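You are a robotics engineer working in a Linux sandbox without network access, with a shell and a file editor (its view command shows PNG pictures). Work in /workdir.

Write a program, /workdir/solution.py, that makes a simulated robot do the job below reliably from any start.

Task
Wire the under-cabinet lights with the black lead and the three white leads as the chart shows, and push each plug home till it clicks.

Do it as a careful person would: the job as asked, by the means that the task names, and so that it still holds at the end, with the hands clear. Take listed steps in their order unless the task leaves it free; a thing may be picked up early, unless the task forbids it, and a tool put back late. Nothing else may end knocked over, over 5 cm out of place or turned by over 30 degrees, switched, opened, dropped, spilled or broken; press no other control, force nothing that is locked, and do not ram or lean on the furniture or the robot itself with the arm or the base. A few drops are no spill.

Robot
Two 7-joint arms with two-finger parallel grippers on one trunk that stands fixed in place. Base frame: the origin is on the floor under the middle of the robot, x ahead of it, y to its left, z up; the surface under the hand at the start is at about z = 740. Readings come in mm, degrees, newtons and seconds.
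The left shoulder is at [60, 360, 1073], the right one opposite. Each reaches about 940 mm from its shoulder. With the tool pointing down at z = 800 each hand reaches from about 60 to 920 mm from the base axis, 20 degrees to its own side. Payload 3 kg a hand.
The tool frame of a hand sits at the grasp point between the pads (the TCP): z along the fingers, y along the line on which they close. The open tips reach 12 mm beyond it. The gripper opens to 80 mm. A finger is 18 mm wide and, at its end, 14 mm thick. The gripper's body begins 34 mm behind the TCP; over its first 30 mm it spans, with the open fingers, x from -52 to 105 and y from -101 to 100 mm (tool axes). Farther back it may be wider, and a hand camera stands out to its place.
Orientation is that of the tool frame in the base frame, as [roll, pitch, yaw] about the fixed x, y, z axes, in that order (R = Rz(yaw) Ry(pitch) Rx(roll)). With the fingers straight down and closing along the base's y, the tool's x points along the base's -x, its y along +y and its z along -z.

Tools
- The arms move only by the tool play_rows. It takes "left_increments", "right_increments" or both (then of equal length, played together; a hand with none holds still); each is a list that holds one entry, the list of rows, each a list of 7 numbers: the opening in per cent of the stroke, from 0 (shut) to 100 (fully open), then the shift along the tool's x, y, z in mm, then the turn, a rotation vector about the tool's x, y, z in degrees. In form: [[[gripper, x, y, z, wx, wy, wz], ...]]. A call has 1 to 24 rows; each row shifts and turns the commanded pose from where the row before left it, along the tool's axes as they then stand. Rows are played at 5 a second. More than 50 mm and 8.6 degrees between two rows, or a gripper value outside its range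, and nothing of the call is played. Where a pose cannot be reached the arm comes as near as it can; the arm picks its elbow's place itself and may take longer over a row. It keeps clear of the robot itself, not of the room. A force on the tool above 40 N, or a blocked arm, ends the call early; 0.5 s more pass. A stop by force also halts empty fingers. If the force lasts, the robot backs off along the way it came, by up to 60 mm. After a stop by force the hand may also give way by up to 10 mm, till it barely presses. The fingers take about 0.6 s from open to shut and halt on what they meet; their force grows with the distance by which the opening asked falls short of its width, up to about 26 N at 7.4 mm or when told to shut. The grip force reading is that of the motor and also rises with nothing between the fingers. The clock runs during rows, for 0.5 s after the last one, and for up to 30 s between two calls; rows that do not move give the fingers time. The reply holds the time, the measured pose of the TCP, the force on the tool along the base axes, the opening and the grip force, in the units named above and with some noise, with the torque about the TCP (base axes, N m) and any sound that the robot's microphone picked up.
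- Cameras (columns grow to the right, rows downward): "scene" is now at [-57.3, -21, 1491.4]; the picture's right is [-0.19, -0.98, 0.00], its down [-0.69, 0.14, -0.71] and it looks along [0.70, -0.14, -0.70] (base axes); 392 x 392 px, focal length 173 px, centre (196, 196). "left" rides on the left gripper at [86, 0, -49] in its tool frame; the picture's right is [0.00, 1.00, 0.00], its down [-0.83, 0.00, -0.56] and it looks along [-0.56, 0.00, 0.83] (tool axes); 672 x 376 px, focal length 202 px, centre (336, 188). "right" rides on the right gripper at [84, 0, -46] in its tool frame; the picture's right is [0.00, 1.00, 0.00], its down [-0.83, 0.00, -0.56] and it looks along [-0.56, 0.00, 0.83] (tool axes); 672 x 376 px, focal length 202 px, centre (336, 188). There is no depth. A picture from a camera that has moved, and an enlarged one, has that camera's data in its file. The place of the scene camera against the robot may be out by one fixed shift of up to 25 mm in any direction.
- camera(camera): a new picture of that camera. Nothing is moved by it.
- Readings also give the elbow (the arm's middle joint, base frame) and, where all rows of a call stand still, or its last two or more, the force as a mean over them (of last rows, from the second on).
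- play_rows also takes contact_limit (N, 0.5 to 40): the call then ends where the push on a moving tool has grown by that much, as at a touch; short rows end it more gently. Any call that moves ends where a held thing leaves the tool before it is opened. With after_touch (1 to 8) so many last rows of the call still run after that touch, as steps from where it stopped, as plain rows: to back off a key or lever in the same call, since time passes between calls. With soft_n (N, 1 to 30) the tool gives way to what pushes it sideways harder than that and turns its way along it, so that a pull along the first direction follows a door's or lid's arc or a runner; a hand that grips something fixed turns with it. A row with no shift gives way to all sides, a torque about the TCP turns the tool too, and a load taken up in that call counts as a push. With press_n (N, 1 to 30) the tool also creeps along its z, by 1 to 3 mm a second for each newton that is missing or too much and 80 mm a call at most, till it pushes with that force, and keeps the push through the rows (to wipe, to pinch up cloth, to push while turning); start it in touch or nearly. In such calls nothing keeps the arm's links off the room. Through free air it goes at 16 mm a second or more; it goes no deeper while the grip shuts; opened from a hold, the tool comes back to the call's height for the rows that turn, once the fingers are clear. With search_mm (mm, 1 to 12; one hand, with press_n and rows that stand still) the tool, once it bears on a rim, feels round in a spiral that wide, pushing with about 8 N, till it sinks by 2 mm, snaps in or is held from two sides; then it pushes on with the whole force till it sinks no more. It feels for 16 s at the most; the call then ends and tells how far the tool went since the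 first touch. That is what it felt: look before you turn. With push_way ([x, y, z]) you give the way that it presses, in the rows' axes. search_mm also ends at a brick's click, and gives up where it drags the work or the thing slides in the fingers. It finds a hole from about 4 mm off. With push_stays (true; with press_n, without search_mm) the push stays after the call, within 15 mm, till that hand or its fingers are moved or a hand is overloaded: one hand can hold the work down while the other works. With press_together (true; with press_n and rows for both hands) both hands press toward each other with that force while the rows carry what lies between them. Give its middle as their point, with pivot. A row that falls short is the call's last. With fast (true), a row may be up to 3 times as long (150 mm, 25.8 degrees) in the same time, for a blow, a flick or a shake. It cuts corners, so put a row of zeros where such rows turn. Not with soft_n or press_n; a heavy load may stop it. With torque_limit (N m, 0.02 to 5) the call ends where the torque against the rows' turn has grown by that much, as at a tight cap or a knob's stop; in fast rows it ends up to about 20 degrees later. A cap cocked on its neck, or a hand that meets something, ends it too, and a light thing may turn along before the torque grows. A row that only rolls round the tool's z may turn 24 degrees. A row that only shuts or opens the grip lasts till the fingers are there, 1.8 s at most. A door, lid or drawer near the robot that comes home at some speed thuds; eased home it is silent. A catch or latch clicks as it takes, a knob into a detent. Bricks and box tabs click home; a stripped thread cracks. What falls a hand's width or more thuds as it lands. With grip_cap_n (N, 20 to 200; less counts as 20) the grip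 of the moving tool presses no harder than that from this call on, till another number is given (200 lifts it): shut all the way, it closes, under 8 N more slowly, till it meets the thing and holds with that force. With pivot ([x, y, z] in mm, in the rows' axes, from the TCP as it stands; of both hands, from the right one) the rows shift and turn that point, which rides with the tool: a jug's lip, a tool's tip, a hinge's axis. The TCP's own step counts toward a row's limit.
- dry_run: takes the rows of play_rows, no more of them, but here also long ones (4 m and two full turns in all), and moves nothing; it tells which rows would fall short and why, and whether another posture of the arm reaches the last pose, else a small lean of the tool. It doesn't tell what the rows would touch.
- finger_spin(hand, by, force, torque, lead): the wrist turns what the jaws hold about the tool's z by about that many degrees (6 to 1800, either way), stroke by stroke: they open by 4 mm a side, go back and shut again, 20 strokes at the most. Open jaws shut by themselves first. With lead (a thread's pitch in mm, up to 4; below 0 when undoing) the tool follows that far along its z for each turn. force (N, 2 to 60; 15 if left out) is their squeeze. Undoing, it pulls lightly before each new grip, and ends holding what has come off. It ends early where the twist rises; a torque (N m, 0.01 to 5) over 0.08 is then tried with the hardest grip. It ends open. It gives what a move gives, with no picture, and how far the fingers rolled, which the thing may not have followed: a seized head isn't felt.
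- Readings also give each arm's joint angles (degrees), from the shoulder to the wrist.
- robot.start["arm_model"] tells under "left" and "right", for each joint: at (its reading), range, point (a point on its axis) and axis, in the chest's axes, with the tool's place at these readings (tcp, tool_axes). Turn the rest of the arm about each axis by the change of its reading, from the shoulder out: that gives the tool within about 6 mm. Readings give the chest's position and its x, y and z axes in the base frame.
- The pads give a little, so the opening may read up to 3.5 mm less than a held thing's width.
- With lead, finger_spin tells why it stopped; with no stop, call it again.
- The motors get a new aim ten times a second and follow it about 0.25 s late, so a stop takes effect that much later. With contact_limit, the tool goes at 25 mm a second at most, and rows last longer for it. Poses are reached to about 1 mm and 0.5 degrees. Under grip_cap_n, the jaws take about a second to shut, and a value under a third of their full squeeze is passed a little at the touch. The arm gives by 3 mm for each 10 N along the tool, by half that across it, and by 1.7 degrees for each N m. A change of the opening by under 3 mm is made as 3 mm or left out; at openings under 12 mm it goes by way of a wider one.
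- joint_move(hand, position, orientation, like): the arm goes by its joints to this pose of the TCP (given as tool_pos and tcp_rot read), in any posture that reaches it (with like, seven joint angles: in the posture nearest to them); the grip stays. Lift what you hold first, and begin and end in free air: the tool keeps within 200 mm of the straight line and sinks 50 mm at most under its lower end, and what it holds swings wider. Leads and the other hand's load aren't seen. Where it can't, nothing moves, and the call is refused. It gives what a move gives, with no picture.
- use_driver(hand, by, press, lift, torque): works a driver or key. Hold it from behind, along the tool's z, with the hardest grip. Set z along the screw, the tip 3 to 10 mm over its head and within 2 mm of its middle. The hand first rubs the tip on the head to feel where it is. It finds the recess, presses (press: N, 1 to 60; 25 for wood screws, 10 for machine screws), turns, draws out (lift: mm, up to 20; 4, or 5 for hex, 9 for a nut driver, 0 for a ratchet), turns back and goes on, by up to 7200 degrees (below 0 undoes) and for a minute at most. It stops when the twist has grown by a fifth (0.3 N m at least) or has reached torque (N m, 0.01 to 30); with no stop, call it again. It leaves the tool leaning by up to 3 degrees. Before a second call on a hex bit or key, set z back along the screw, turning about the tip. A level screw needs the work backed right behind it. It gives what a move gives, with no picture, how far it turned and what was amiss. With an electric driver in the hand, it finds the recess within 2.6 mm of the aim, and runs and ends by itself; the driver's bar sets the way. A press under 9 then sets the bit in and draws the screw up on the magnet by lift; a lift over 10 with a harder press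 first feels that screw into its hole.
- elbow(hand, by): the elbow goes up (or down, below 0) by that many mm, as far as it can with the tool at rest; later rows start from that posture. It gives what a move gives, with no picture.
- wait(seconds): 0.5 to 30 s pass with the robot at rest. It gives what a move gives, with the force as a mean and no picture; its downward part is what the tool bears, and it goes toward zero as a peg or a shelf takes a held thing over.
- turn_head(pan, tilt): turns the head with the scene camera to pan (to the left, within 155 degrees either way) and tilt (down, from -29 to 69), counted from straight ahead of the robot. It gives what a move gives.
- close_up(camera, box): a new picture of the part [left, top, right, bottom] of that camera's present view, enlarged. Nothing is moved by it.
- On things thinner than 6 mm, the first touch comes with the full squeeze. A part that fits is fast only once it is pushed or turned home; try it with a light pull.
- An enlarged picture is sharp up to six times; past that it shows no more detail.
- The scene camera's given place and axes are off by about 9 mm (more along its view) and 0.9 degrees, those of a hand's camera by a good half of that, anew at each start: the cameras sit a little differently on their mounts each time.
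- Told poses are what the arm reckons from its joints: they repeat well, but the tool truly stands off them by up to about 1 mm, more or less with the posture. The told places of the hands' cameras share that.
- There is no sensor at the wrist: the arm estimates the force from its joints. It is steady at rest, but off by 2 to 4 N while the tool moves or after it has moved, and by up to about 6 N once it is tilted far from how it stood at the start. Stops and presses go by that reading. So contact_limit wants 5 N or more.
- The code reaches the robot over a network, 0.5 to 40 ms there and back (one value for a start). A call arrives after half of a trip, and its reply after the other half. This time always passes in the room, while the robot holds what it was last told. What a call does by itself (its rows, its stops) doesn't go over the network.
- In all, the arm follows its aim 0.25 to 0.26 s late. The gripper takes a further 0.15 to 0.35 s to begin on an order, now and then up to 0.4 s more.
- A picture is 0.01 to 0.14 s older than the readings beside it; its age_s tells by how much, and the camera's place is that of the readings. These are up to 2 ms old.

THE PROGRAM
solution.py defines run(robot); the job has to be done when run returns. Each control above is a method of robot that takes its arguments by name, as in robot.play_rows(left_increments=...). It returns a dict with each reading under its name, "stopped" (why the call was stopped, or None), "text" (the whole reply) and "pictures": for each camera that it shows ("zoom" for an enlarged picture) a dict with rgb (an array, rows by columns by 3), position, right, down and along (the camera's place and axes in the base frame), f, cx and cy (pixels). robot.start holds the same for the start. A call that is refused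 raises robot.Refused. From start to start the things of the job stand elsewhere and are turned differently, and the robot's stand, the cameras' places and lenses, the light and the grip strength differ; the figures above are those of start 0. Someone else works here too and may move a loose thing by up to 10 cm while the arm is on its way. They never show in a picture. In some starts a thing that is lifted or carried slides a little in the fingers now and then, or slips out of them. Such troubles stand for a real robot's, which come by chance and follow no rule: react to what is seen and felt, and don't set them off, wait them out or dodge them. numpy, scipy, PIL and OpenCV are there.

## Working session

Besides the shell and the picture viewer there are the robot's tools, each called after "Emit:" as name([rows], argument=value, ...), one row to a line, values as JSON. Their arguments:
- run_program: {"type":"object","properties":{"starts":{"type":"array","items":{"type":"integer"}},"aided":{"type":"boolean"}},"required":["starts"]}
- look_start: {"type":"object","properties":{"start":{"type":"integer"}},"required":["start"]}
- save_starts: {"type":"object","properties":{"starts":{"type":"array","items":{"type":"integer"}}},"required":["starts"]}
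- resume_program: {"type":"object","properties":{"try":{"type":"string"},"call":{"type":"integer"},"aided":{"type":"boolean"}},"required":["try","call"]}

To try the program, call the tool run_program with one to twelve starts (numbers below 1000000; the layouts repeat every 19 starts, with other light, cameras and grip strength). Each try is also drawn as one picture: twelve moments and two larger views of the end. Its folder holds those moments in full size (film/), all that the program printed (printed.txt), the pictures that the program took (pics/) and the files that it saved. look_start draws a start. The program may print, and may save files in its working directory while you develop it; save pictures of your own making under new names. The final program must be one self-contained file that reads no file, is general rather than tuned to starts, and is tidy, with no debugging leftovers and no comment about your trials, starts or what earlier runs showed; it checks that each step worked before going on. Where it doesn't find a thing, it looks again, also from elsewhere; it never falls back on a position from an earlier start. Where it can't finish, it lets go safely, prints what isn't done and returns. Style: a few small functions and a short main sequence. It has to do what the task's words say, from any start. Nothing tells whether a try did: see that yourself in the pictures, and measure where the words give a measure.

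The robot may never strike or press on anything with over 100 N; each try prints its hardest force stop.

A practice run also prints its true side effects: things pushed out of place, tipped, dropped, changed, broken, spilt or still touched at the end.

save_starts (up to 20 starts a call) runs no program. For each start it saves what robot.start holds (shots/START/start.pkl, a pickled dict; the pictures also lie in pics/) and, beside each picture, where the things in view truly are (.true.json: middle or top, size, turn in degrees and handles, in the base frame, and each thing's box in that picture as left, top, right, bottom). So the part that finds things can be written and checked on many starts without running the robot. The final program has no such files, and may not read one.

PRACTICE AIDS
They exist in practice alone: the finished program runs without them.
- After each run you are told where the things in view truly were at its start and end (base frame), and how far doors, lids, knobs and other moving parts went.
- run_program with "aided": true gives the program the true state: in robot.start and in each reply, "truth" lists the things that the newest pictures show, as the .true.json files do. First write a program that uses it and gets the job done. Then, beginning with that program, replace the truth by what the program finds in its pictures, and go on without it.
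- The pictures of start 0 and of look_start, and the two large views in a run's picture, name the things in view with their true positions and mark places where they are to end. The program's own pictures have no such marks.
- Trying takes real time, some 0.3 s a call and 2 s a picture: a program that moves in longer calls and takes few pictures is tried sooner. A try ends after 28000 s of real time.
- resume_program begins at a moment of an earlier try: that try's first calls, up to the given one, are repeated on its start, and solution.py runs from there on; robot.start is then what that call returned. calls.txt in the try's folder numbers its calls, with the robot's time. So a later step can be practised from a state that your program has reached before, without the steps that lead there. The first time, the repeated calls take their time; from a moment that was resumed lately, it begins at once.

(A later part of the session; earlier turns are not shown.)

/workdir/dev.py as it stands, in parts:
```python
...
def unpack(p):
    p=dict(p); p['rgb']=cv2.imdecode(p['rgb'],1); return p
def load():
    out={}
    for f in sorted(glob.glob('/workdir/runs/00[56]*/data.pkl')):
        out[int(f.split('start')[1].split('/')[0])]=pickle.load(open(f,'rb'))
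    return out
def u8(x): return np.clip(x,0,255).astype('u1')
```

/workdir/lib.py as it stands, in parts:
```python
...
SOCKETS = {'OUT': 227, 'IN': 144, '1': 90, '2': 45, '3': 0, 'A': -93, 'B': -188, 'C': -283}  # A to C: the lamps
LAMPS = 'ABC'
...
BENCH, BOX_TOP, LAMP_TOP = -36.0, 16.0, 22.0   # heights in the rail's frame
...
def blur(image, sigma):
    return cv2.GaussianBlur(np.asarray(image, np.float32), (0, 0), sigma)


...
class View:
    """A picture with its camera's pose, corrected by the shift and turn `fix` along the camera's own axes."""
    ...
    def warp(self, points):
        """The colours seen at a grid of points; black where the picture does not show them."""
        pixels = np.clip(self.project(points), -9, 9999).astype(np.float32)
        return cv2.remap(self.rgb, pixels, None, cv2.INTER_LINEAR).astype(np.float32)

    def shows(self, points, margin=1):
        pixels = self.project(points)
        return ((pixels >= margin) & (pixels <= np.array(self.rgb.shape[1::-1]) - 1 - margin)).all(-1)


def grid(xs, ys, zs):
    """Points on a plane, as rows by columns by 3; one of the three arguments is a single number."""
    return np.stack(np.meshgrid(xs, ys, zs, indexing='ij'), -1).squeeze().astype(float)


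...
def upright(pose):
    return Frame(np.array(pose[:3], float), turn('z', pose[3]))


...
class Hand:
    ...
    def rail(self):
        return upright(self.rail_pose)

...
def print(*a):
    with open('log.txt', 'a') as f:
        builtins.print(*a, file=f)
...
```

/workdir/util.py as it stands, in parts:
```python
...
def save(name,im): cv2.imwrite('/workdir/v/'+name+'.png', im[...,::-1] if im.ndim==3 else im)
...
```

```bash
cd /workdir && cat src/f_work.py src/g_plan.py src/x_debug.py src/y_main.py
```

```text
# ---------------------------------------------------------------- gripping

REACH = 780.0                       # from the shoulder, on the level, with the tool upright
DEPTH = 10.5                        # of a held plug's middle under the TCP
GAP, CORD_GAP = 22.0, 14.0          # between the fingers, open for a plug and for a cord


def hand_hull(opening):
    """Points on the gripper's underside, its camera and its fingers, in the tool's frame."""
    parts = [grid([-22, 0, 22], np.linspace(-101, 101, 41), -34), grid([-52, -30], [-20, 20], -42), grid([70, 112], [-18, 18], -45)]
    parts += [grid([-10, 10], [-opening / 2 - out, opening / 2 + out], z) for out, z in ((13, 12), (14, -6), (23, -22), (23, -30))]
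    return np.vstack([part.reshape(-1, 3) for part in parts])


def rail_clearance(points):
    """How far the nearest of the points, in the rail's frame, stays off the boxes, the lamps and the chart."""
    blocks = [((-2, -325, BENCH), (68, 300, BENCH + 18)), ((0, -320, BENCH), (68, 300, BOX_TOP)), ((80, -400, BENCH), (400, 400, 300))]
    blocks += [((23, SOCKETS[name] - 23, 0), (68, SOCKETS[name] + 23, LAMP_TOP)) for name in LAMPS]
    low, high = np.array(blocks).transpose(1, 0, 2)[:, :, None]
    return np.maximum(low - points, points - high).max(2).min()


def overreach(hand, point):
    """By how much a point in the rail's frame lies beyond the upright tool's reach."""
    return np.linalg.norm(hand.rail(point)[:2] - (60, 360 * hand.sign)) - REACH


def holding(point, angles, depth=DEPTH):
    """The tool's frame that has a point so far under its TCP."""
    axes = attitude(angles)
    return Frame(point - axes[:, 2] * depth, axes)


def go(hand, *stops, **options):
    """Moves through stops in the rail's frame, each the TCP's place and (yaw, roll, lean)."""
    return hand.move(*[(hand.rail(place), np.add(angles, (hand.rail_pose[3], 0, 0))) for place, angles in stops], **options)


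def grip_angles(hand, point, yaw, lean=0.0, opening=GAP, depth=DEPTH):
    """(yaw, roll, lean) in which the hand can take hold at a point without touching the rail, or None."""
    yaw = (yaw + 60 * hand.sign + 180) % 360 - 180 - 60 * hand.sign
    for roll in sorted(range(-8, 9, 2) if opening == GAP else range(-4, 5, 2), key=abs):
        if rail_clearance(holding(point, (yaw, roll, lean), depth)(hand_hull(opening))) > 2:
            return (yaw, roll, lean) if overreach(hand, point) < 12 else None


def lean_for(hand, socket):
    """The tool leans forward where it would else not reach the socket."""
    return float(np.clip(overreach(hand, socket_point(socket) - 12 * X) / 3.5, 0, 15))


def look_closely(hand, plug, angles):
    """Goes over a plug and measures it afresh."""
    hand.opening = GAP
    hand.rise()
    go(hand, ([*plug.middle[:2], 75], angles), ([*plug.middle[:2], 45], angles))
    view = hand.look(hand.rail(plug.middle + grid([-50, 50], [-50, 50], 0)))
    top = top_view([view], hand.rail, plug.middle[0] + np.array([-60, 60]), plug.middle[1] + np.array([-60, 60]))
    score, seen = fit_plug(top, tones(top), plug, range(-12, 13), 20)
    print(' near', round(float(score), 2), (seen.middle - plug.middle).round(1), round(seen.yaw - plug.yaw), tell(hand, seen))  # DEV
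    keep_top(top, [seen])  # DEV
    if score < 0.55:
        raise Trouble(f'the {plug.colour} plug is no longer where it was seen')
    return seen


def take_hold(hand, point, angles, depth, widths):
    """Comes down on a thing, shuts the fingers and checks by their width that it alone lies between them."""
    place = holding(point, angles, depth).origin
    go(hand, ([*place[:2], 45], angles), (place + 14 * Z, angles), speed=120)
    go(hand, (place, angles), speed=20, contact_limit=8)
    print(' down', hand.reply['stopped'], (hand.rail.local(hand.tool.origin) - place).round(1), hand.force.round(1))  # DEV
    hand.grip(0)
    print(' grip', hand.width, hand.reply[hand.side + '_grip_force'])  # DEV
    if not widths[0] < hand.width < widths[1]:
        raise Trouble('the fingers did not get a clean hold')


def take_plug(hand, plug, lean=0.0):
    angles = grip_angles(hand, plug.middle, plug.yaw, lean)
    plug = look_closely(hand, plug, angles)
    angles = grip_angles(hand, plug.middle, plug.yaw, lean) or angles
    take_hold(hand, plug.frame(-X), angles, DEPTH, (10, 13))


def shift(hand, x=None, y=None, z=None, **options):
    """Moves the hand as it stands to new values of some of its coordinates in the rail's frame."""
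    place = [old if new is None else new for old, new in zip(hand.rail.local(hand.tool.origin), (x, y, z))]
    return hand.move((hand.rail(place), hand.angles), **options)


def let_go(hand):
    """Lowers what the hand may hold to the bench, clear of the rail, and opens."""
    x, _, z = hand.rail.local(hand.tool.origin)
    if hand.opening == 0 and hand.width > 1 and z > BENCH + 30:
        shift(hand, x=min(x, -90), speed=40)
        shift(hand, z=BENCH + 22, speed=25, contact_limit=8)
    if hand.opening == 0:
        hand.grip(GAP)
    hand.rise()


def drag(hand, goal):
    """Draws what the hand holds over the bench to the goal and leaves it there."""
    shift(hand, z=BENCH + 28, speed=50)
    if shift(hand, *goal[:2], speed=25, contact_limit=9):
        shift(hand, z=BENCH + 19, speed=25, contact_limit=8)
    print(' drawn', hand.reply['stopped'], hand.width)  # DEV
    hand.grip(hand.width + 10)
    hand.rise()


def draw_by_plug(hand, plug, goal):
    take_plug(hand, plug)
    drag(hand, goal)


def draw_by_cord(hand, point, angles, goal):
    hand.opening = CORD_GAP
    hand.rise()
    go(hand, ([*point[:2], 75], angles))
    take_hold(hand, np.r_[point[:2], BENCH + 1], angles, 12, (0.5, 5.5))
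    drag(hand, goal)


def slide(hand, point, goal):
    """Presses the shut fingertips on a plug and slides it over the bench."""
    hand.opening = 0
    hand.rise()
    go(hand, ([*point[:2], 75], (0, 0, 0)))
    shift(hand, z=BENCH + 30, speed=80)
    hand.play(hand.still(6), press_n=7)
    print(' pressed', hand.reply['stopped'], hand.rail.local(hand.tool.origin).round(1), hand.force.round(1))  # DEV
    shift(hand, *goal[:2], speed=25, press_n=7)
    print(' slid', hand.reply['stopped'], hand.rail.local(hand.tool.origin).round(1), hand.force.round(1))  # DEV
    hand.rise()


# ---------------------------------------------------------------- plugging in

def clicked(reply):
    return 'snap' in str(reply.get('heard'))


def push_home(hand, touch):
    """Pushes the held plug in step by step till it has clicked and goes no deeper; tells whether it has.

    `touch` is the TCP's place with the pin's tip at the mouth. The hand gives way to the side as it pushes.
    """
    aim, rest, click, depth = hand.rail.local(hand.tool.origin) - touch, hand.force, False, -9
    for _ in range(12):
        load = (hand.force - rest) @ hand.rail.axes
        step = np.r_[max(3 - aim[0], 2.5), np.clip(0.12 * load[1:], -0.6, 0.6)]
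        reply = hand.play([[0, *(hand.rail.axes @ step @ hand.tool.axes / 3), 0, 0, 0]] * 3 + hand.still(2))
        place, force = hand.rail.local(hand.tool.origin) - touch, (rest - hand.force) @ hand.rail.axes[:, 0]
        print('   step', (aim + step).round(1), place.round(1), (hand.force - rest).round(1), reply.get('heard'), reply['stopped'])  # DEV
        home = click and place[0] < depth + 0.4
        aim, depth, click = aim + step, place[0], click or clicked(reply)
        if reply['stopped']:
            return click
        if home or force > (31 if depth > 2 else 12) or depth > 14:
            break
    hand.play([[0, *(hand.rail.axes @ (place - aim) @ hand.tool.axes / 2), 0, 0, 0]] * 2 + hand.still(2))
    print('   eased', (hand.rail.local(hand.tool.origin) - touch).round(1), (hand.force - rest).round(1))  # DEV
    return click


def feel_for_mouth(hand):
    way = hand.rail.axes[:, 0] @ hand.tool.axes
    reply = hand.play(hand.still(5), press_n=12, push_way=way.tolist(), search_mm=5)
    print('   search', reply['stopped'], reply.get('heard'))  # DEV
    return clicked(reply)


def plug_in(hand, socket, lean):
    angles, mouth = (0, 0, lean), socket_point(socket)
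    touch = holding(mouth - 25 * X, angles).origin
    x, y, z = hand.rail.local(hand.tool.origin)
    shift(hand, z=z + 12, speed=60)
    shift(hand, x=min(x, -65), z=35, speed=80)
    go(hand, ([-90, mouth[1], 35], angles), speed=100)
    for attempt in range(3):
        go(hand, (touch - 70 * X, angles), speed=80)
        keep_held(hand, 'far')  # DEV
        if hand.width < 10:
            raise Trouble('the plug slipped out of the fingers')
        go(hand, (touch - 6 * X, angles), speed=80)
        go(hand, (touch - 4 * X, angles), speed=80)
        keep_held(hand, 'near')  # DEV
        print(' push', socket, attempt, round(hand.reply['time_s']))  # DEV
        if (attempt and feel_for_mouth(hand)) or push_home(hand, touch):
            keep_held(hand, 'in')  # DEV
            hand.grip(GAP)
            hand.rise()
            return
    raise Trouble(f'the plug did not click into socket {socket}')


# ---------------------------------------------------------------- what to do next

def to_do(plugs, chart):
    """The loose plugs in their order, each with its socket."""
    taken = {plug.socket for plug in plugs}
    sockets = {plug.mate: chart[plug.socket] for plug in plugs if plug.socket and not plug.mate.socket}
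    for colour, firsts in (('white', LAMPS), ('black', ['IN'])):
        free = [socket for socket in firsts if not {socket, chart[socket]} & taken]
        rights = [p for p in plugs if p.colour == colour and not (p.socket or p.mate.socket) and p.middle[1] <= p.mate.middle[1]]
        for plug, socket in zip(sorted(rights, key=lambda p: -p.middle[1]), free):
            sockets.update({plug: socket, plug.mate: chart[socket]})
    return sorted(sockets.items(), key=lambda job: ORDER.index(job[1]))


def heading(way):
    return np.degrees(np.arctan2(way[1], way[0]))


def passes(a, b, points):
    """How near the straight way from a to b comes to any of the points, seen from above."""
    way = np.linspace(a[:2], b[:2], 40)
    return np.linalg.norm(way[:, None] - np.reshape(points, (-1, 3))[:, :2], axis=2).min(initial=np.inf)


def crowding(frame, plugs, own, opening=GAP):
    """How far other plugs and cords stay off a thing at this frame and off the fingers that would take it.

    The fingers that take a plug pass over a cord that lies flat beside it.
    """
    gaps, span = [], opening / 2 + 14
    for other in plugs:
        if other is not own:
            points = abs(frame.local(other.frame(np.outer(np.arange(-18, 19, 6), X))))
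            gaps.append(np.maximum(points[:, 0] - 17, points[:, 1] - span - 6).min())
        if own not in (other, other.mate):
            points, flat = abs(frame.local(other.cord)), (other.cord[:, 2] < BENCH + 6) & (opening == GAP)
            gaps.append(np.maximum(points[:, 0] - 13, points[:, 1] - np.where(flat, 8, span + 3)).min())
    return min(gaps)


def hemmed_in(place, socket, plugs):
    """Whether a finished lead lies between a place and a socket: the cord of a plug carried over it would wrap round it."""
    return any(passes(place, socket_point(socket) - 60 * X, p.cord) < 6 for p in plugs if p.socket and p.mate.socket)


def nearer_first(hands, y):
    return sorted(hands, key=lambda hand: -hand.sign * (y + 10))


def hand_for(hands, plug, socket):
    """The hand that can take a plug where it lies and bring it to its socket, or None."""
    for hand in nearer_first(hands, (plug.middle[1] + SOCKETS[socket]) / 2):
        if lean_for(hand, socket) < 15 and grip_angles(hand, plug.middle, plug.yaw, lean_for(hand, socket)):
            return hand


def trailed(chain, goals):
    """Where the points of a cord go when its first one is drawn straight to each of the goals."""
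    links = np.linalg.norm(np.diff(chain, axis=0), axis=1)
    chains = np.repeat(chain[None], len(goals), axis=0)
    for _ in range(25):
        chains[:, :4] += (goals - chain[0])[:, None] / 25
        for k in range(4, len(chain)):
            link = chains[:, k] - chains[:, k - 1]
            chains[:, k] = chains[:, k - 1] + link * np.minimum(1, links[k - 1] / np.linalg.norm(link, axis=1, keepdims=True))
    return chains


def holds(hands, plug, plugs):
    """Ways to get hold of a lead so as to move this plug: the hand, the place, how far along the cord, and the action."""
    cord, mate, last = plug.cord, plug.mate, -99
    point = np.r_[min(plug.middle[0], -15), plug.middle[1:]]
    if plug.middle[0] > -60:
        hand = nearer_first(hands, point[1])[0]
        yield hand, point, 0, partial(slide, hand, point)
    for i in range(3, len(cord) - 3):
        yaw = heading(cord[i - 3] - cord[i + 3])
        if i >= last + 8 and cord[i, 2] < BENCH + 6 and crowding(upright([*cord[i], yaw]), plugs, plug, CORD_GAP) > 3:
            for hand, flip in itertools.product(nearer_first(hands, cord[i, 1]), (0, 180)):
                angles = grip_angles(hand, np.r_[cord[i, :2], BENCH + 1], yaw + flip, 0, CORD_GAP, 12)
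                if angles:
                    yield hand, cord[i], i, partial(draw_by_cord, hand, cord[i], angles)
                    last = i
                    break
    hand = nearer_first(hands, mate.middle[1])[0]
    if not mate.socket and grip_angles(hand, mate.middle, mate.yaw) and crowding(mate.frame, plugs, mate) > 0:
        yield hand, mate.middle, len(cord) - 1, partial(draw_by_plug, hand, mate)


def plan_move(hands, plug, socket, plugs, room):
    """The best way to bring a plug to where it can be taken: the hand and the action, or None."""
    raised = np.vstack([p.cord[p.cord[:, 2] > BENCH + 12] for p in plugs])
    loose = [p.frame(x * X) for p in plugs if p is not plug and not p.socket for x in (-15, 15)]
    best = (-np.inf, None)
    for hand, point, i, action in holds(hands, plug, plugs):
        chain = np.vstack([point, plug.cord[i:0:-3][1:], plug.frame([[-24, 0, 0], [0, 0, 0]])]) * [1, 1, 0] + (BENCH + 6) * Z
        span = 240 if i else 60
        goals = grid(np.arange(-140, -55, 10), point[1] + np.arange(-span, span + 1, 15), BENCH + 6).reshape(-1, 3)
        slack = (len(plug.cord) - i) * 4 - np.linalg.norm(goals - plug.mate.frame(-60 * X), axis=1)
        goals = goals[(room(goals) > 30) & ((slack > 0) | (plug.mate.socket is None))]
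        for goal, after in zip(goals, trailed(chain, goals)):
            moved = Plug(plug.colour, after[-1], heading(after[-1] - after[-2]))
            merit = (min(crowding(moved.frame, plugs, plug), room(after[-1:])[0] - 15, 22) + min(-moved.middle[0], 90) / 4
                     - np.linalg.norm(goal - chain[0]) / 25 - i / 10)
            if (merit > best[0] and overreach(hand, goal) < 0 and passes(point, goal, raised) > 22
                    and (i or passes(point, goal, loose) > 22)
                    and not hemmed_in(moved.middle, socket, plugs) and hand_for(hands, moved, socket)):
                best = (merit, (hand, partial(action, goal)))
                note = (action.func.__name__, hand.side, i, point[:2].round(), goal[:2].round(), moved.middle[:2].round(), round(moved.yaw), round(merit))  # DEV
    print(' draw', socket, best[1] and note)  # DEV
    return best[1]


def next_step(hands, plugs, room, chart, seats):
    """The hand that works next and what it does."""
    jobs = to_do(plugs, chart)
    for plug, socket in jobs:
        if plug.colour == jobs[0][0].colour and plug.middle[0] > -45 and not hand_for(hands, plug, socket):
            step = plan_move(hands, plug, socket, plugs, room)
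            if step:
                return step
    plug, socket = jobs[0]
    hand = hand_for(hands, plug, socket)
    free = hand and crowding(plug.frame, plugs, plug) > 0 and not hemmed_in(plug.middle, socket, plugs)
    print(' option', socket, hand and hand.side, plug.middle[:2].round(), round(plug.yaw), round(crowding(plug.frame, plugs, plug)), free and 'free')  # DEV
    step = None if free else plan_move(hands, plug, socket, plugs, room)
    if not (step or hand):
        raise Trouble(f'the plug for socket {socket} cannot be reached')
    return step or (hand, partial(connect, hand, plug, socket, seats))


def connect(hand, plug, socket, seats):
    lean = lean_for(hand, socket)
    take_plug(hand, plug, lean)
    plug_in(hand, socket, lean)
    seats.add(socket)


LOG = []
SHARES = []
import builtins
def print(*a):
    with open('log.txt', 'a') as f:
        builtins.print(*a, file=f)
COUNT = itertools.count()


def keep_top(top, plugs):
    im = np.clip(top.rgb, 0, 255).astype('u1')
    raw = im.copy()
    for k, p in enumerate(plugs):
        cv2.polylines(im, [cv2.convexHull(top.project(p.frame(BODY)).astype('i4'))], True, (255, 0, 0), 1)
        cv2.circle(im, top.project(p.frame([24, 0, 0])).astype(int).tolist(), 3, (255, 0, 0), -1)
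        if p.cord is not None and p.mate in plugs[k:]:
            cv2.polylines(im, [top.project(p.cord).round().astype('i4')], False, [(0, 0, 255), (0, 170, 0), (255, 0, 255), (0, 200, 255)][k % 4], 1)
    n = next(COUNT)
    name = f'top{n:02d}' if im.shape[1] > 1000 else f'near{n:02d}'
    cv2.imwrite(name + '.jpg', im[..., ::-1])
    LOG.append((name, dict(top.picture, rgb=cv2.imencode('.png', raw)[1], shown=np.packbits(top.picture['shown'])), sorted(p.socket for p in plugs if p.socket)))


def things(reply):
    t = reply.get('truth') or []
    return t['things'] if isinstance(t, dict) else t


def tell(hand, plug):
    return ''


def keep_held(hand, tag):
    r = hand.robot.close_up(camera=hand.side, box=[256, 205, 416, 305])
    p = dict(r['pictures']['zoom'])
    p['rgb'] = cv2.imencode('.png', p['rgb'])[1]
    T = [np.array(t['centre']) for t in things(r) if 'plug' in t['name']]
    best = min(T, key=lambda c: np.linalg.norm(c - hand.tool.origin)) if T else None
    info = [t for t in things(r) if 'plug' in t['name'] and (t['centre'] == best).all()]
    if T:
        print('  held', tag, hand.tool.local(best).round(1), info[0].get('tilt'), hand.width)
    LOG.append(('held', tag, p, hand.fix, hand.tool.origin, hand.tool.axes, hand.rail_pose, info, hand.width))


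def dump():
    import pickle
    pickle.dump(LOG, open('log.pkl', 'wb'))


def run(robot):
    hands = [Hand(robot, 'left'), Hand(robot, 'right')]
    chart = {'OUT': 'IN', '1': 'B', '2': 'C', '3': 'A'}
    chart.update({b: a for a, b in chart.items()})
    seats = set()
    try:
        hands[1].park()
        hands[0].move(([640, 0, 1030], (0, 0, -10)))
        calibrate(hands[0], find_rail(hands[0].look()))
        hands[0].park()
        calibrate(hands[1], hands[0].rail_pose)
        hand = hands[1]
        for _ in range(16):
            plugs, room = survey(hand, chart, seats)
            if len(seats) == 8:
                break
            hand, action = next_step(hands, plugs, room, chart, seats)
            hands[hand is hands[0]].park()
            try:
                action()
            except Trouble as trouble:
                print('TROUBLE', trouble)
                let_go(hand)
    except Trouble as trouble:
        print('GIVE UP', trouble)
    finally:
        dump()
    for hand in hands:
        hand.park()
    builtins.print('seats', ''.join(sorted(seats)))
```

```bash
cd /workdir && cat dev.py util.py t3.py tops.py show.sh; ls runs; ls shots/0 shots/0/pics; du -sh runs
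```

```text
import glob,pickle,sys,time,os
import numpy as np, cv2
src=''.join(open(f).read() for f in sorted(glob.glob('/workdir/src/[a-y]_*.py')))
open('/workdir/lib.py','w').write(src)
from lib import *
from util import save, grid as tile
def unpack(p):
    p=dict(p); p['rgb']=cv2.imdecode(p['rgb'],1); return p
def load():
    out={}
    for f in sorted(glob.glob('/workdir/runs/00[56]*/data.pkl')):
        out[int(f.split('start')[1].split('/')[0])]=pickle.load(open(f,'rb'))
    return out
def u8(x): return np.clip(x,0,255).astype('u1')
import numpy as np, cv2, pickle, json
def ortho(p, z, x0=500, x1=950, y0=-450, y1=400, s=1.0):
    # rows: x decreasing, columns: y decreasing
    ys = y1 - (np.arange(int((y1-y0)*s))+.5)/s
    xs = x1 - (np.arange(int((x1-x0)*s))+.5)/s
    Y,X = np.meshgrid(ys,xs)
    P = np.stack([X,Y,np.full_like(X,z)],-1)-np.asarray(p['position'])
    d = P@np.asarray(p['along'])
    u = p['cx']+p['f']*(P@np.asarray(p['right']))/d-.5
    v = p['cy']+p['f']*(P@np.asarray(p['down']))/d-.5
    u[d<=0]=-1
    return cv2.remap(p['rgb'],u.astype('f4'),v.astype('f4'),cv2.INTER_CUBIC)
def grid(ims,n):
    ims=list(ims)
    h=max(i.shape[0] for i in ims); w=max(i.shape[1] for i in ims)
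    ims=[cv2.copyMakeBorder(i if i.ndim==3 else np.dstack([i]*3),0,h-i.shape[0],0,w-i.shape[1],cv2.BORDER_CONSTANT) for i in ims]
    while len(ims)%n: ims.append(ims[0]*0)
    return np.vstack([np.hstack(ims[i:i+n]) for i in range(0,len(ims),n)])
def save(name,im): cv2.imwrite('/workdir/v/'+name+'.png', im[...,::-1] if im.ndim==3 else im)
def ray(p,u,v):
    d=np.asarray(p['along'])+np.asarray(p['right'])*(u-p['cx'])/p['f']+np.asarray(p['down'])*(v-p['cy'])/p['f']
    return np.asarray(p['position'],float), d/np.linalg.norm(d)
def tri(rays):
    A=np.zeros((3,3));b=np.zeros(3)
    for o,d in rays:
        M=np.eye(3)-np.outer(d,d);A+=M;b+=M@o
    x=np.linalg.solve(A,b)
    return x.round(1),[round(float(np.linalg.norm(np.cross(x-o,d))),1) for o,d in rays]
def plane(p,o,eu,ev,w,h,s=1.0):
    U,V=np.meshgrid((np.arange(int(w*s))+.5)/s,(np.arange(int(h*s))+.5)/s)
    P=np.asarray(o,float)+U[...,None]*np.asarray(eu)+V[...,None]*np.asarray(ev)-np.asarray(p['position'])
    d = P@np.asarray(p['along'])
    u = p['cx']+p['f']*(P@np.asarray(p['right']))/d-.5
    v = p['cy']+p['f']*(P@np.asarray(p['down']))/d-.5
    u[d<=0]=-1
    return cv2.remap(p['rgb'],u.astype('f4'),v.astype('f4'),cv2.INTER_CUBIC)
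from scipy.spatial.transform import Rotation as Rot
CAL0={'right':np.array([10.82,6.316,-10.552,0.291,0.329,-0.573]),'left':np.array([-0.689,0.788,3.496,-0.283,0.331,0.028])}
def fix(c,x):
    c=dict(c); A=np.array([c['right'],c['down'],c['along']]).T
    M=np.array([[0,1,0],[-.827,0,-.562],[-.562,0,.827]]).T
    R=A@M.T
    c['position']=c['position']+R@x[:3]
    A=A@Rot.from_rotvec(x[3:6],degrees=True).as_matrix()
    c['right'],c['down'],c['along']=A.T
    return c
def ticks(im,s,u0,v0,du,dv,step=10):
    im=im.copy()
    for i in range(0,int(im.shape[1]/s)+1,step):
        cv2.line(im,(int(i*s),0),(int(i*s),8),(255,0,0),1)
        if i%(2*step)==0 or s>5: cv2.putText(im,str(u0+du*i),(int(i*s)-10,20),0,.4,(255,0,0),1)
    for i in range(0,int(im.shape[0]/s)+1,step):
        cv2.line(im,(0,int(i*s)),(8,int(i*s)),(255,0,0),1); cv2.putText(im,str(v0+dv*i),(10,int(i*s)+4),0,.4,(255,0,0),1)
    return im
# offline: replay a saved overview through the planner
from dev import *
import lib
lib.print=builtins.print
class H:
    def __init__(s,side,pose): s.side=side; s.sign=1 if side=='left' else -1; s.rail_pose=np.array(pose); s.rail=upright(pose)
def tops(run):
    L=pickle.load(open(f'runs/{run}/log.pkl','rb'))
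    out=[]
    for l in L:
        if l[0].startswith('top'):
            p=dict(l[1]); p['rgb']=cv2.imdecode(p['rgb'],1).astype('f4'); p['shown']=np.unpackbits(p['shown'])[:p['rgb'].shape[0]*p['rgb'].shape[1]].reshape(p['rgb'].shape[:2])>0
            out.append((l[0],View(p),set(l[2])))
    pose=[l[6] for l in L if l[0]=='held']
    return out,(pose[0] if pose else [745,-32,776,0])
chart = {'OUT': 'IN', '1': 'B', '2': 'C', '3': 'A'}
chart.update({b: a for a, b in chart.items()})
if __name__=='__main__':
  for arg in sys.argv[1:]:
    run,ks=arg.split(':'); T,pose=tops(run)
    for k in ks.split(','):
        name,top,seats=T[int(k)]
        builtins.print('==',run,k,sorted(seats))
        lib.overview=lambda *a:top; lib.keep_top=lambda *a:None
        hands=[H('left',pose),H('right',pose)]
        try:
            t=time.time(); plugs,room=survey(hands[0],chart,seats); t1=time.time()
            if len(seats)<8: next_step(hands,plugs,room,chart,seats)
            builtins.print(round(t1-t),round(time.time()-t1))
        except Trouble as e: builtins.print(e)
import sys,glob,cv2,numpy as np
from util import save
ims=[]
for a in sys.argv[1:]:
    run,ks=a.split(':'); fs=sorted(glob.glob(f'runs/{run}/top*.jpg'))
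    for k in ks.split(','):
        im=cv2.resize(cv2.imread(fs[int(k)])[:500,130:1800,::-1],None,fx=.36,fy=.36,interpolation=cv2.INTER_AREA).copy()
        cv2.putText(im,f'{run[4:]} {k}',(5,170),0,.5,(255,255,0),1); ims.append(im)
from util import grid
save('a',grid(ims,2))
#!/bin/sh
# short digest of a run's logs
for d in runs/$1*; do echo "== $d"; grep -e TROUBLE -e GIVE -e ' draw' -e search $d/log.txt | sed -e 's/array//g' -e 's/stopped in row [0-9]* ([a-z]* hand)://' -e 's/; the commanded pose.* \(one\|got\)//' -e 's/  */ /g' | cut -c1-150; done
002_start0
003_start0
004_start0
005_start0
005_start13
006_start1
006_start10
006_start11
006_start12
006_start14
006_start16
006_start17
006_start2
006_start22
006_start27
006_start5
006_start7
007_start0
007_start1
007_start10
008_start0
008_start1
008_start10
009_start1
010_start0
011_start0
011_start10
011_start13
011_start14
011_start16
011_start3
011_start4
011_start6
012_start13
012_start14
012_start16
012_start3
012_start4
012_start6
012_start8
012_start9
shots/0:
pics
start.pkl

shots/0/pics:
000_left.json
000_left.png
000_left.true.json
000_right.json
000_right.png
000_right.true.json
000_scene.json
000_scene.png
000_scene.true.json
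1.5G	runs
```

View /workdir/start0/pics/000_scene.png

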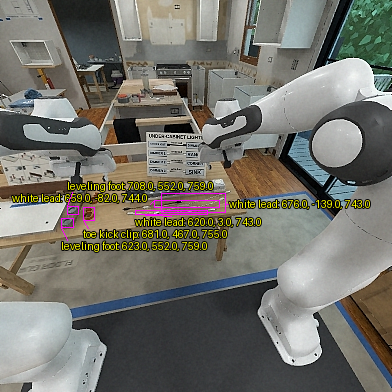

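```bash
cd /workdir && cat > t4.py <<'E'
from dev import *
D=load()
for k,d in D.items():
    builtins.print(k, {a:(type(b).__name__, len(b) if hasattr(b,'__len__') else None) for a,b in d.items()})
    break
ims=[]
for k,d in D.items():
    s=[unpack(p) for p in d['scene']]
    builtins.print(k,[ (p['rgb'].shape,round(p['f'])) for p in s])
    ims.append(cv2.resize(s[1]['rgb'],(400,400),interpolation=cv2.INTER_AREA))
save('a',tile(ims,4))
E
rm -f v/a.png; python3 t4.py; cat collect.py | head -60
```

```text
0 {'truth': ('dict', 0), 'scene': ('list', 2), 'right': ('dict', 5), 'left': ('dict', 5)}
0 [((392, 392, 3), 173), ((392, 392, 3), 579)]
13 [((392, 392, 3), 184), ((392, 392, 3), 601)]
1 [((392, 392, 3), 186), ((392, 392, 3), 559)]
10 [((392, 392, 3), 202), ((392, 392, 3), 620)]
11 [((392, 392, 3), 148), ((392, 392, 3), 591)]
12 [((392, 392, 3), 192), ((392, 392, 3), 624)]
14 [((392, 392, 3), 181), ((392, 392, 3), 592)]
16 [((392, 392, 3), 146), ((392, 392, 3), 597)]
17 [((392, 392, 3), 182), ((392, 392, 3), 575)]
2 [((392, 392, 3), 172), ((392, 392, 3), 590)]
22 [((392, 392, 3), 166), ((392, 392, 3), 576)]
27 [((392, 392, 3), 169), ((392, 392, 3), 602)]
5 [((392, 392, 3), 148), ((392, 392, 3), 594)]
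7 [((392, 392, 3), 153), ((392, 392, 3), 601)]
def run(robot):
    import pickle
    hands = [Hand(robot, 'right'), Hand(robot, 'left')]
    out = {'truth': {}}
    def keep(v):
        p = dict(v.picture); p['rgb'] = cv2.imencode('.png', p['rgb'])[1]; return p
    for h in hands: h.park()
    out['scene'] = [keep(View(robot.camera(camera='scene')['pictures']['scene']))]
    rough = None
    for h in hands:
        if rough is None:
            h.move(([640, 0, 1030], (0, 0, -10)))
            rough = find_rail(h.look())
            sv = View(out['scene'][0] | {'rgb': cv2.imdecode(out['scene'][0]['rgb'], 1)})
        calibrate(h, rough)
        rough = h.rail_pose
        angles = (h.rail_pose[3], 0, -10)
        h.move((h.rail([-130, 20, 300]) - attitude(angles) @ h.mount.origin, angles))
        r = robot.camera(camera=h.side)
        things = r['truth']['things'] if isinstance(r['truth'], dict) else r['truth']
        tiles = [keep(View(r['pictures'][h.side]))]
        for top in (0, 112):
            for left in (8, 224, 440):
                tiles.append(keep(View(robot.close_up(camera=h.side, box=[left, top, left + 224, top + 125])['pictures']['zoom'])))
        near = []
        for k, t in enumerate(things):
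            if 'plug' in t['name'] and t['centre'][1] * h.sign > 40 * h.sign:
                c = np.array(t['centre'], float)
                ends = np.array([e for l in things if 'lead' in l['name'] and l['name'][0] == t['name'][0] for e in l['corners']])
                e = ends[np.argmin(np.where((ends - c)[:, 1] * h.sign < 0, abs(np.linalg.norm(ends - c, axis=1) - 22), 99))]
                yaw = np.degrees(np.arctan2(*(c - e)[1::-1]))
                h.opening = 26
                h.move(([*c[:2], 815], (yaw, 0, 0)))
                near.append((t, yaw, keep(h.look(c + grid([-40, 40], [-45, 45], 0)))))
        out[h.side] = dict(fix=h.fix, rail=h.rail_pose, tiles=tiles, near=near, things=things)
        h.opening = 80
        h.park()
    px = sv.project(h.rail(grid([60, 330], [-300, 300], [-35, 300]).reshape(-1, 3)))
    out['scene'].append(keep(View(robot.close_up(camera='scene', box=[int(v) for v in (*px.min(0), *px.max(0))])['pictures']['zoom'])))
    pickle.dump(out, open('data.pkl', 'wb'))
```

View /workdir/v/a.png

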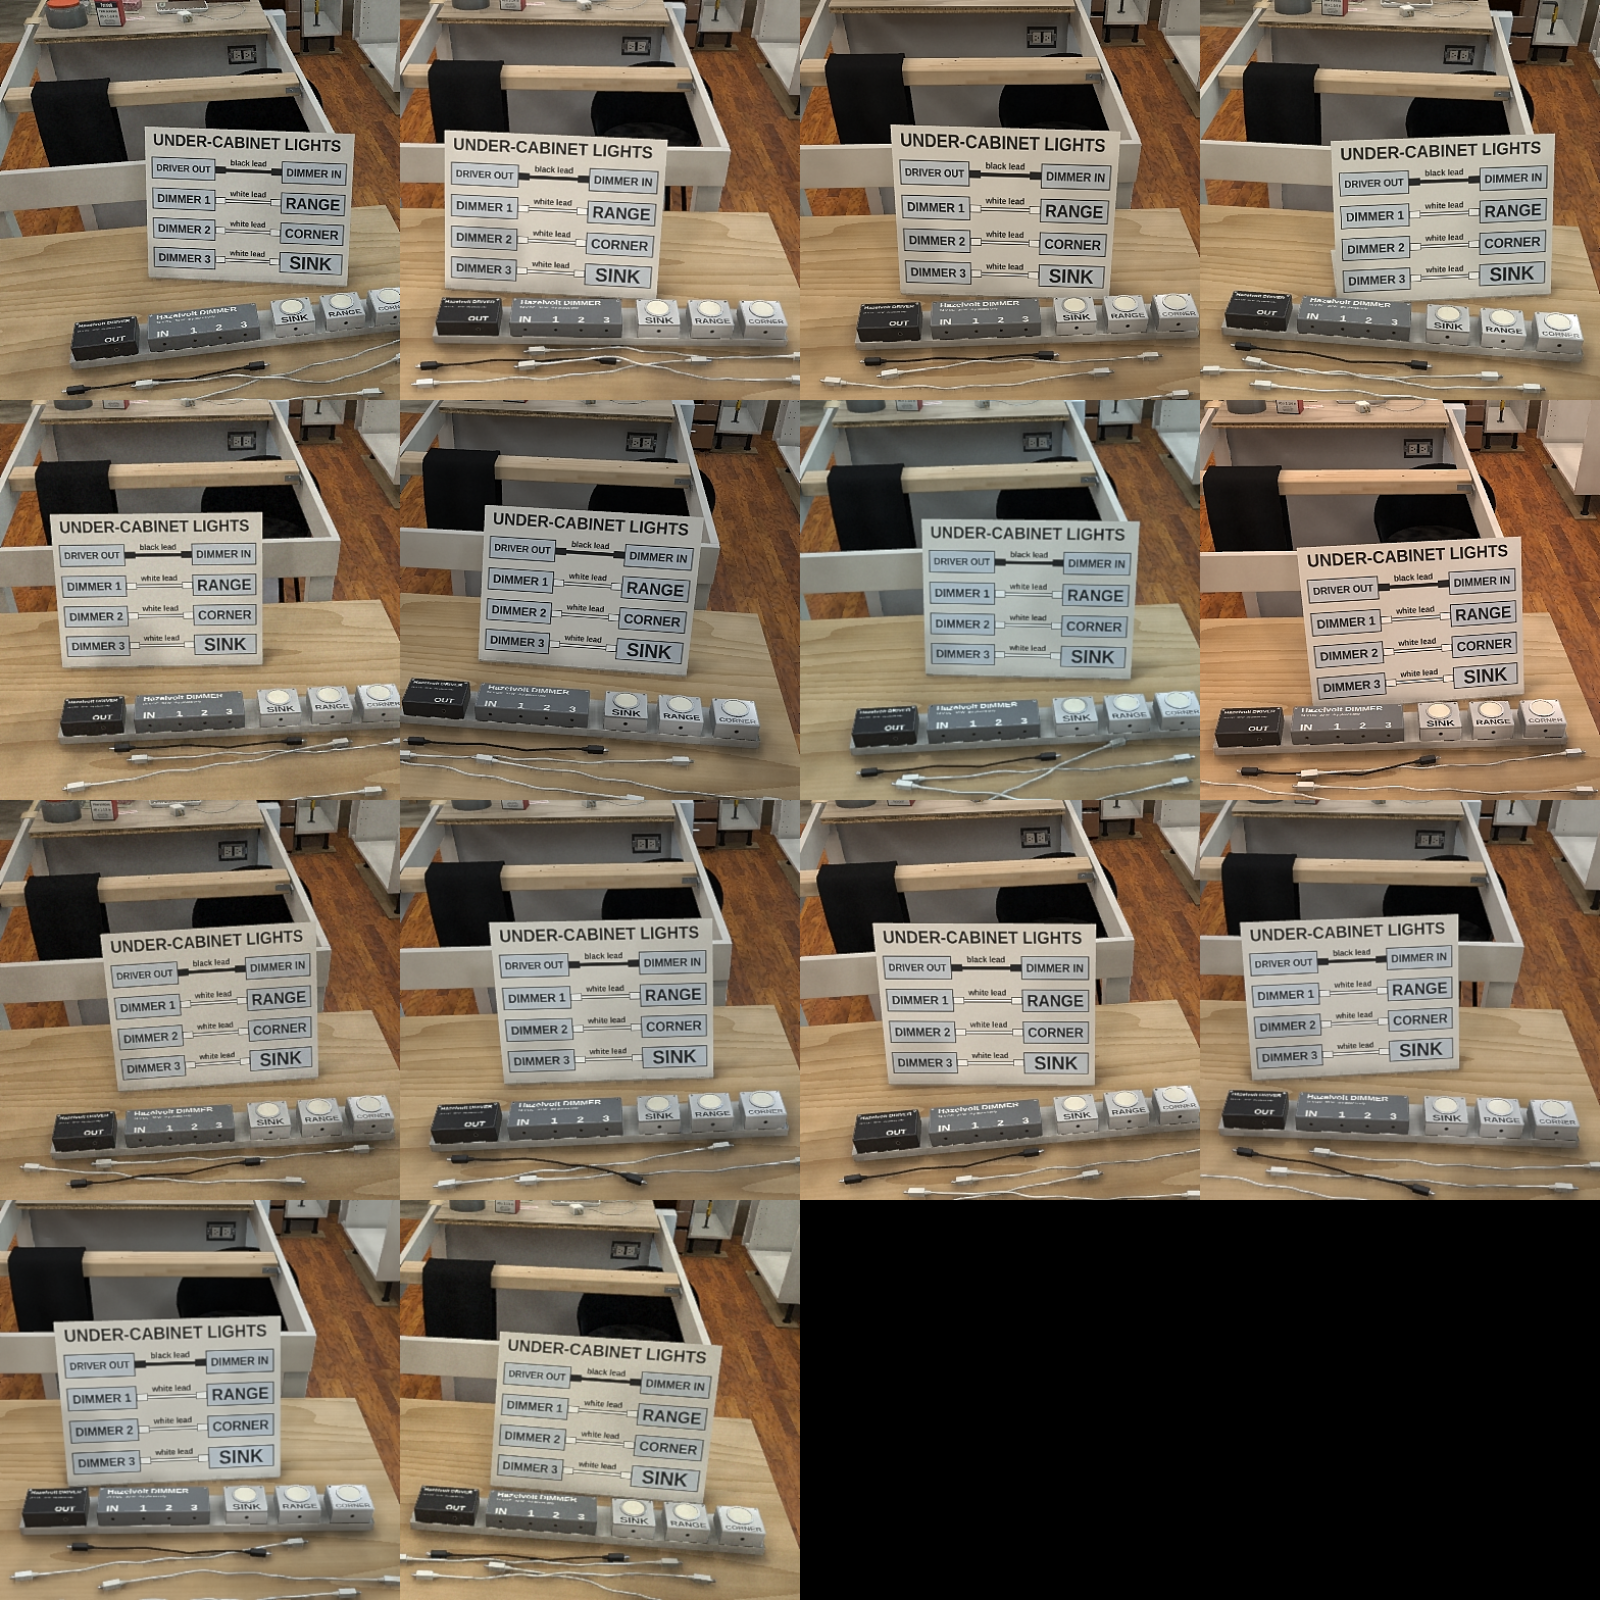

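```bash
cd /workdir && cat > src/d_schart.py <<'E'
# ---------------------------------------------------------------- the chart

def chart_boxes(view):
    """The corners of the chart's eight blue boxes, as 4 rows by 2 columns by 4 corners, or None."""
    rgb = blur(view.rgb, 0.8) + 8
    blue, found = np.log(rgb[..., 2] / rgb[..., 0]), []
    for level in np.arange(-0.4, 0.5, 0.015):
        outlines = cv2.findContours((blue > level).astype(np.uint8), cv2.RETR_LIST, cv2.CHAIN_APPROX_SIMPLE)[0]
        boxes = [box for box in map(long_box, outlines) if box is not None]
        for box in boxes:
            size = np.linalg.norm(box[1] - box[0])
            near = [b for b in boxes if 0.75 < np.linalg.norm(b[1] - b[0]) / size < 1.33 and abs(b - box).max() < 2.6 * size]
            if len(near) == 8:
                columns = np.reshape(sorted(near, key=lambda b: b[0, 0]), (2, 4, 4, 2))
                found.append(np.stack([sorted(column, key=lambda b: b[0, 1]) for column in columns], 1))
                break
    return np.median(found, axis=0) if len(found) > 1 else None


def long_box(outline):
    """The corners, clockwise from the top left, of an outline that has the shape of a box on the chart; else None."""
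    rectangle = cv2.minAreaRect(outline)
    short, long = sorted(rectangle[1])
    if short > 9 and 2 < long / short < 5 and cv2.contourArea(outline) > 0.78 * short * long:
        corners = cv2.boxPoints(rectangle)
        left, right = (pair[pair[:, 1].argsort()] for pair in corners[corners[:, 0].argsort()].reshape(2, 2, 2))
        return np.array([left[0], right[0], right[1], left[1]])


def lettering(patch):
    """The dark writing in a patch, cut out and stretched to one size, so that a product tells the likeness of two."""
    grey = patch.mean(2)
    ink = np.clip(1 - grey / np.percentile(grey, 85), 0, 1)
    rows, columns = (np.flatnonzero(share > 0.25 * share.max()) for share in ((ink ** 2).mean(1), (ink ** 2).max(0)))
    word = blur(cv2.resize(ink[rows[0]:rows[-1] + 1, columns[0]:columns[-1] + 1], (96, 20), interpolation=cv2.INTER_AREA), 1.5)
    word -= word.mean()
    return word.ravel() / (np.linalg.norm(word) + 1e-6)


def box_word(view, corners):
    mapping = cv2.getPerspectiveTransform(np.float32(corners), np.float32([[-6, -7], [186, -7], [186, 57], [-6, 57]]))
    return cv2.warpPerspective(view.rgb, mapping, (180, 50))


def lamp_word(view, rail, lamp):
    return view.warp(rail(grid(np.arange(21, 3, -0.3), SOCKETS[lamp] + np.arange(33, -33, -0.3), BOX_TOP)))
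E
cat > t4.py <<'E'
from dev import *
D=load()
ims=[]
for k,d in D.items():
    v=View(unpack(d['scene'][1]))
    t=time.time(); b=chart_boxes(v); t=time.time()-t
    r=d['right']; rail=upright(r['rail']); tiles=[View(unpack(p),r['fix']) for p in r['tiles'][1:]]
    L=[]
    for n in LAMPS:
        pts=rail(grid(np.arange(21, 3, -0.3), SOCKETS[n] + np.arange(33, -33, -0.3), BOX_TOP))
        tv=max(tiles,key=lambda tv:tv.shows(pts).mean()); L.append(lamp_word(tv,rail,n))
    if b is None: builtins.print(k,'none'); continue
    W=[box_word(v,b[i,1]) for i in (1,2,3)]
    M=np.array([[lettering(w)@lettering(l) for l in L] for w in W])
    builtins.print(k,round(t,2),M.round(2).tolist())
    ims+=[u8(x) for x in W+L]
save('a',tile(ims,6))
E
rm -f v/a.png; python3 t4.py
```

```text
0 0.04 [[0.11999999731779099, 0.9800000190734863, 0.07000000029802322], [0.03999999910593033, 0.07000000029802322, 0.9800000190734863], [0.9900000095367432, 0.11999999731779099, 0.03999999910593033]]
13 0.03 [[0.1599999964237213, -0.03999999910593033, 0.07999999821186066], [0.029999999329447746, 0.07999999821186066, 0.9700000286102295], [0.9800000190734863, 0.12999999523162842, 0.019999999552965164]]
1 0.02 [[0.1599999964237213, 0.9800000190734863, 0.07000000029802322], [0.05999999865889549, 0.09000000357627869, 0.9700000286102295], [0.949999988079071, 0.05000000074505806, 0.009999999776482582]]
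10 0.03 [[0.12999999523162842, 0.5, 0.029999999329447746], [-0.05000000074505806, 0.03999999910593033, 0.949999988079071], [0.6200000047683716, 0.20999999344348907, -0.009999999776482582]]
11 0.03 [[0.15000000596046448, 0.9800000190734863, 0.07999999821186066], [-0.03999999910593033, 0.05999999865889549, 0.9399999976158142], [0.9599999785423279, 0.17000000178813934, 0.05999999865889549]]
12 0.02 [[0.07000000029802322, 0.2199999988079071, 0.05999999865889549], [-0.07000000029802322, -0.03999999910593033, 0.9700000286102295], [0.699999988079071, 0.05999999865889549, 0.019999999552965164]]
14 0.03 [[0.20000000298023224, 0.9599999785423279, 0.05000000074505806], [0.009999999776482582, 0.07999999821186066, 0.9300000071525574], [0.9300000071525574, 0.03999999910593033, -0.019999999552965164]]
16 none
17 0.03 [[0.2199999988079071, 0.949999988079071, 0.05000000074505806], [0.009999999776482582, 0.07000000029802322, 0.9300000071525574], [-0.05000000074505806, -0.10999999940395355, 0.07000000029802322]]
2 0.03 [[0.1599999964237213, 0.9800000190734863, 0.019999999552965164], [0.0, 0.07999999821186066, 0.949999988079071], [0.949999988079071, 0.05999999865889549, 0.009999999776482582]]
22 0.02 [[0.14000000059604645, -0.03999999910593033, 0.05000000074505806], [0.019999999552965164, 0.05999999865889549, 0.9599999785423279], [0.9800000190734863, 0.1599999964237213, 0.03999999910593033]]
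27 0.03 [[0.17000000178813934, 0.949999988079071, 0.05999999865889549], [0.009999999776482582, 0.05000000074505806, 0.9599999785423279], [0.9599999785423279, 0.009999999776482582, 0.029999999329447746]]
5 0.04 [[0.11999999731779099, 0.9599999785423279, 0.07000000029802322], [-0.019999999552965164, 0.03999999910593033, 0.9300000071525574], [0.9700000286102295, 0.05000000074505806, 0.03999999910593033]]
7 0.04 [[0.14000000059604645, 0.9700000286102295, 0.03999999910593033], [0.019999999552965164, 0.03999999910593033, 0.949999988079071], [0.9700000286102295, 0.09000000357627869, 0.019999999552965164]]
```

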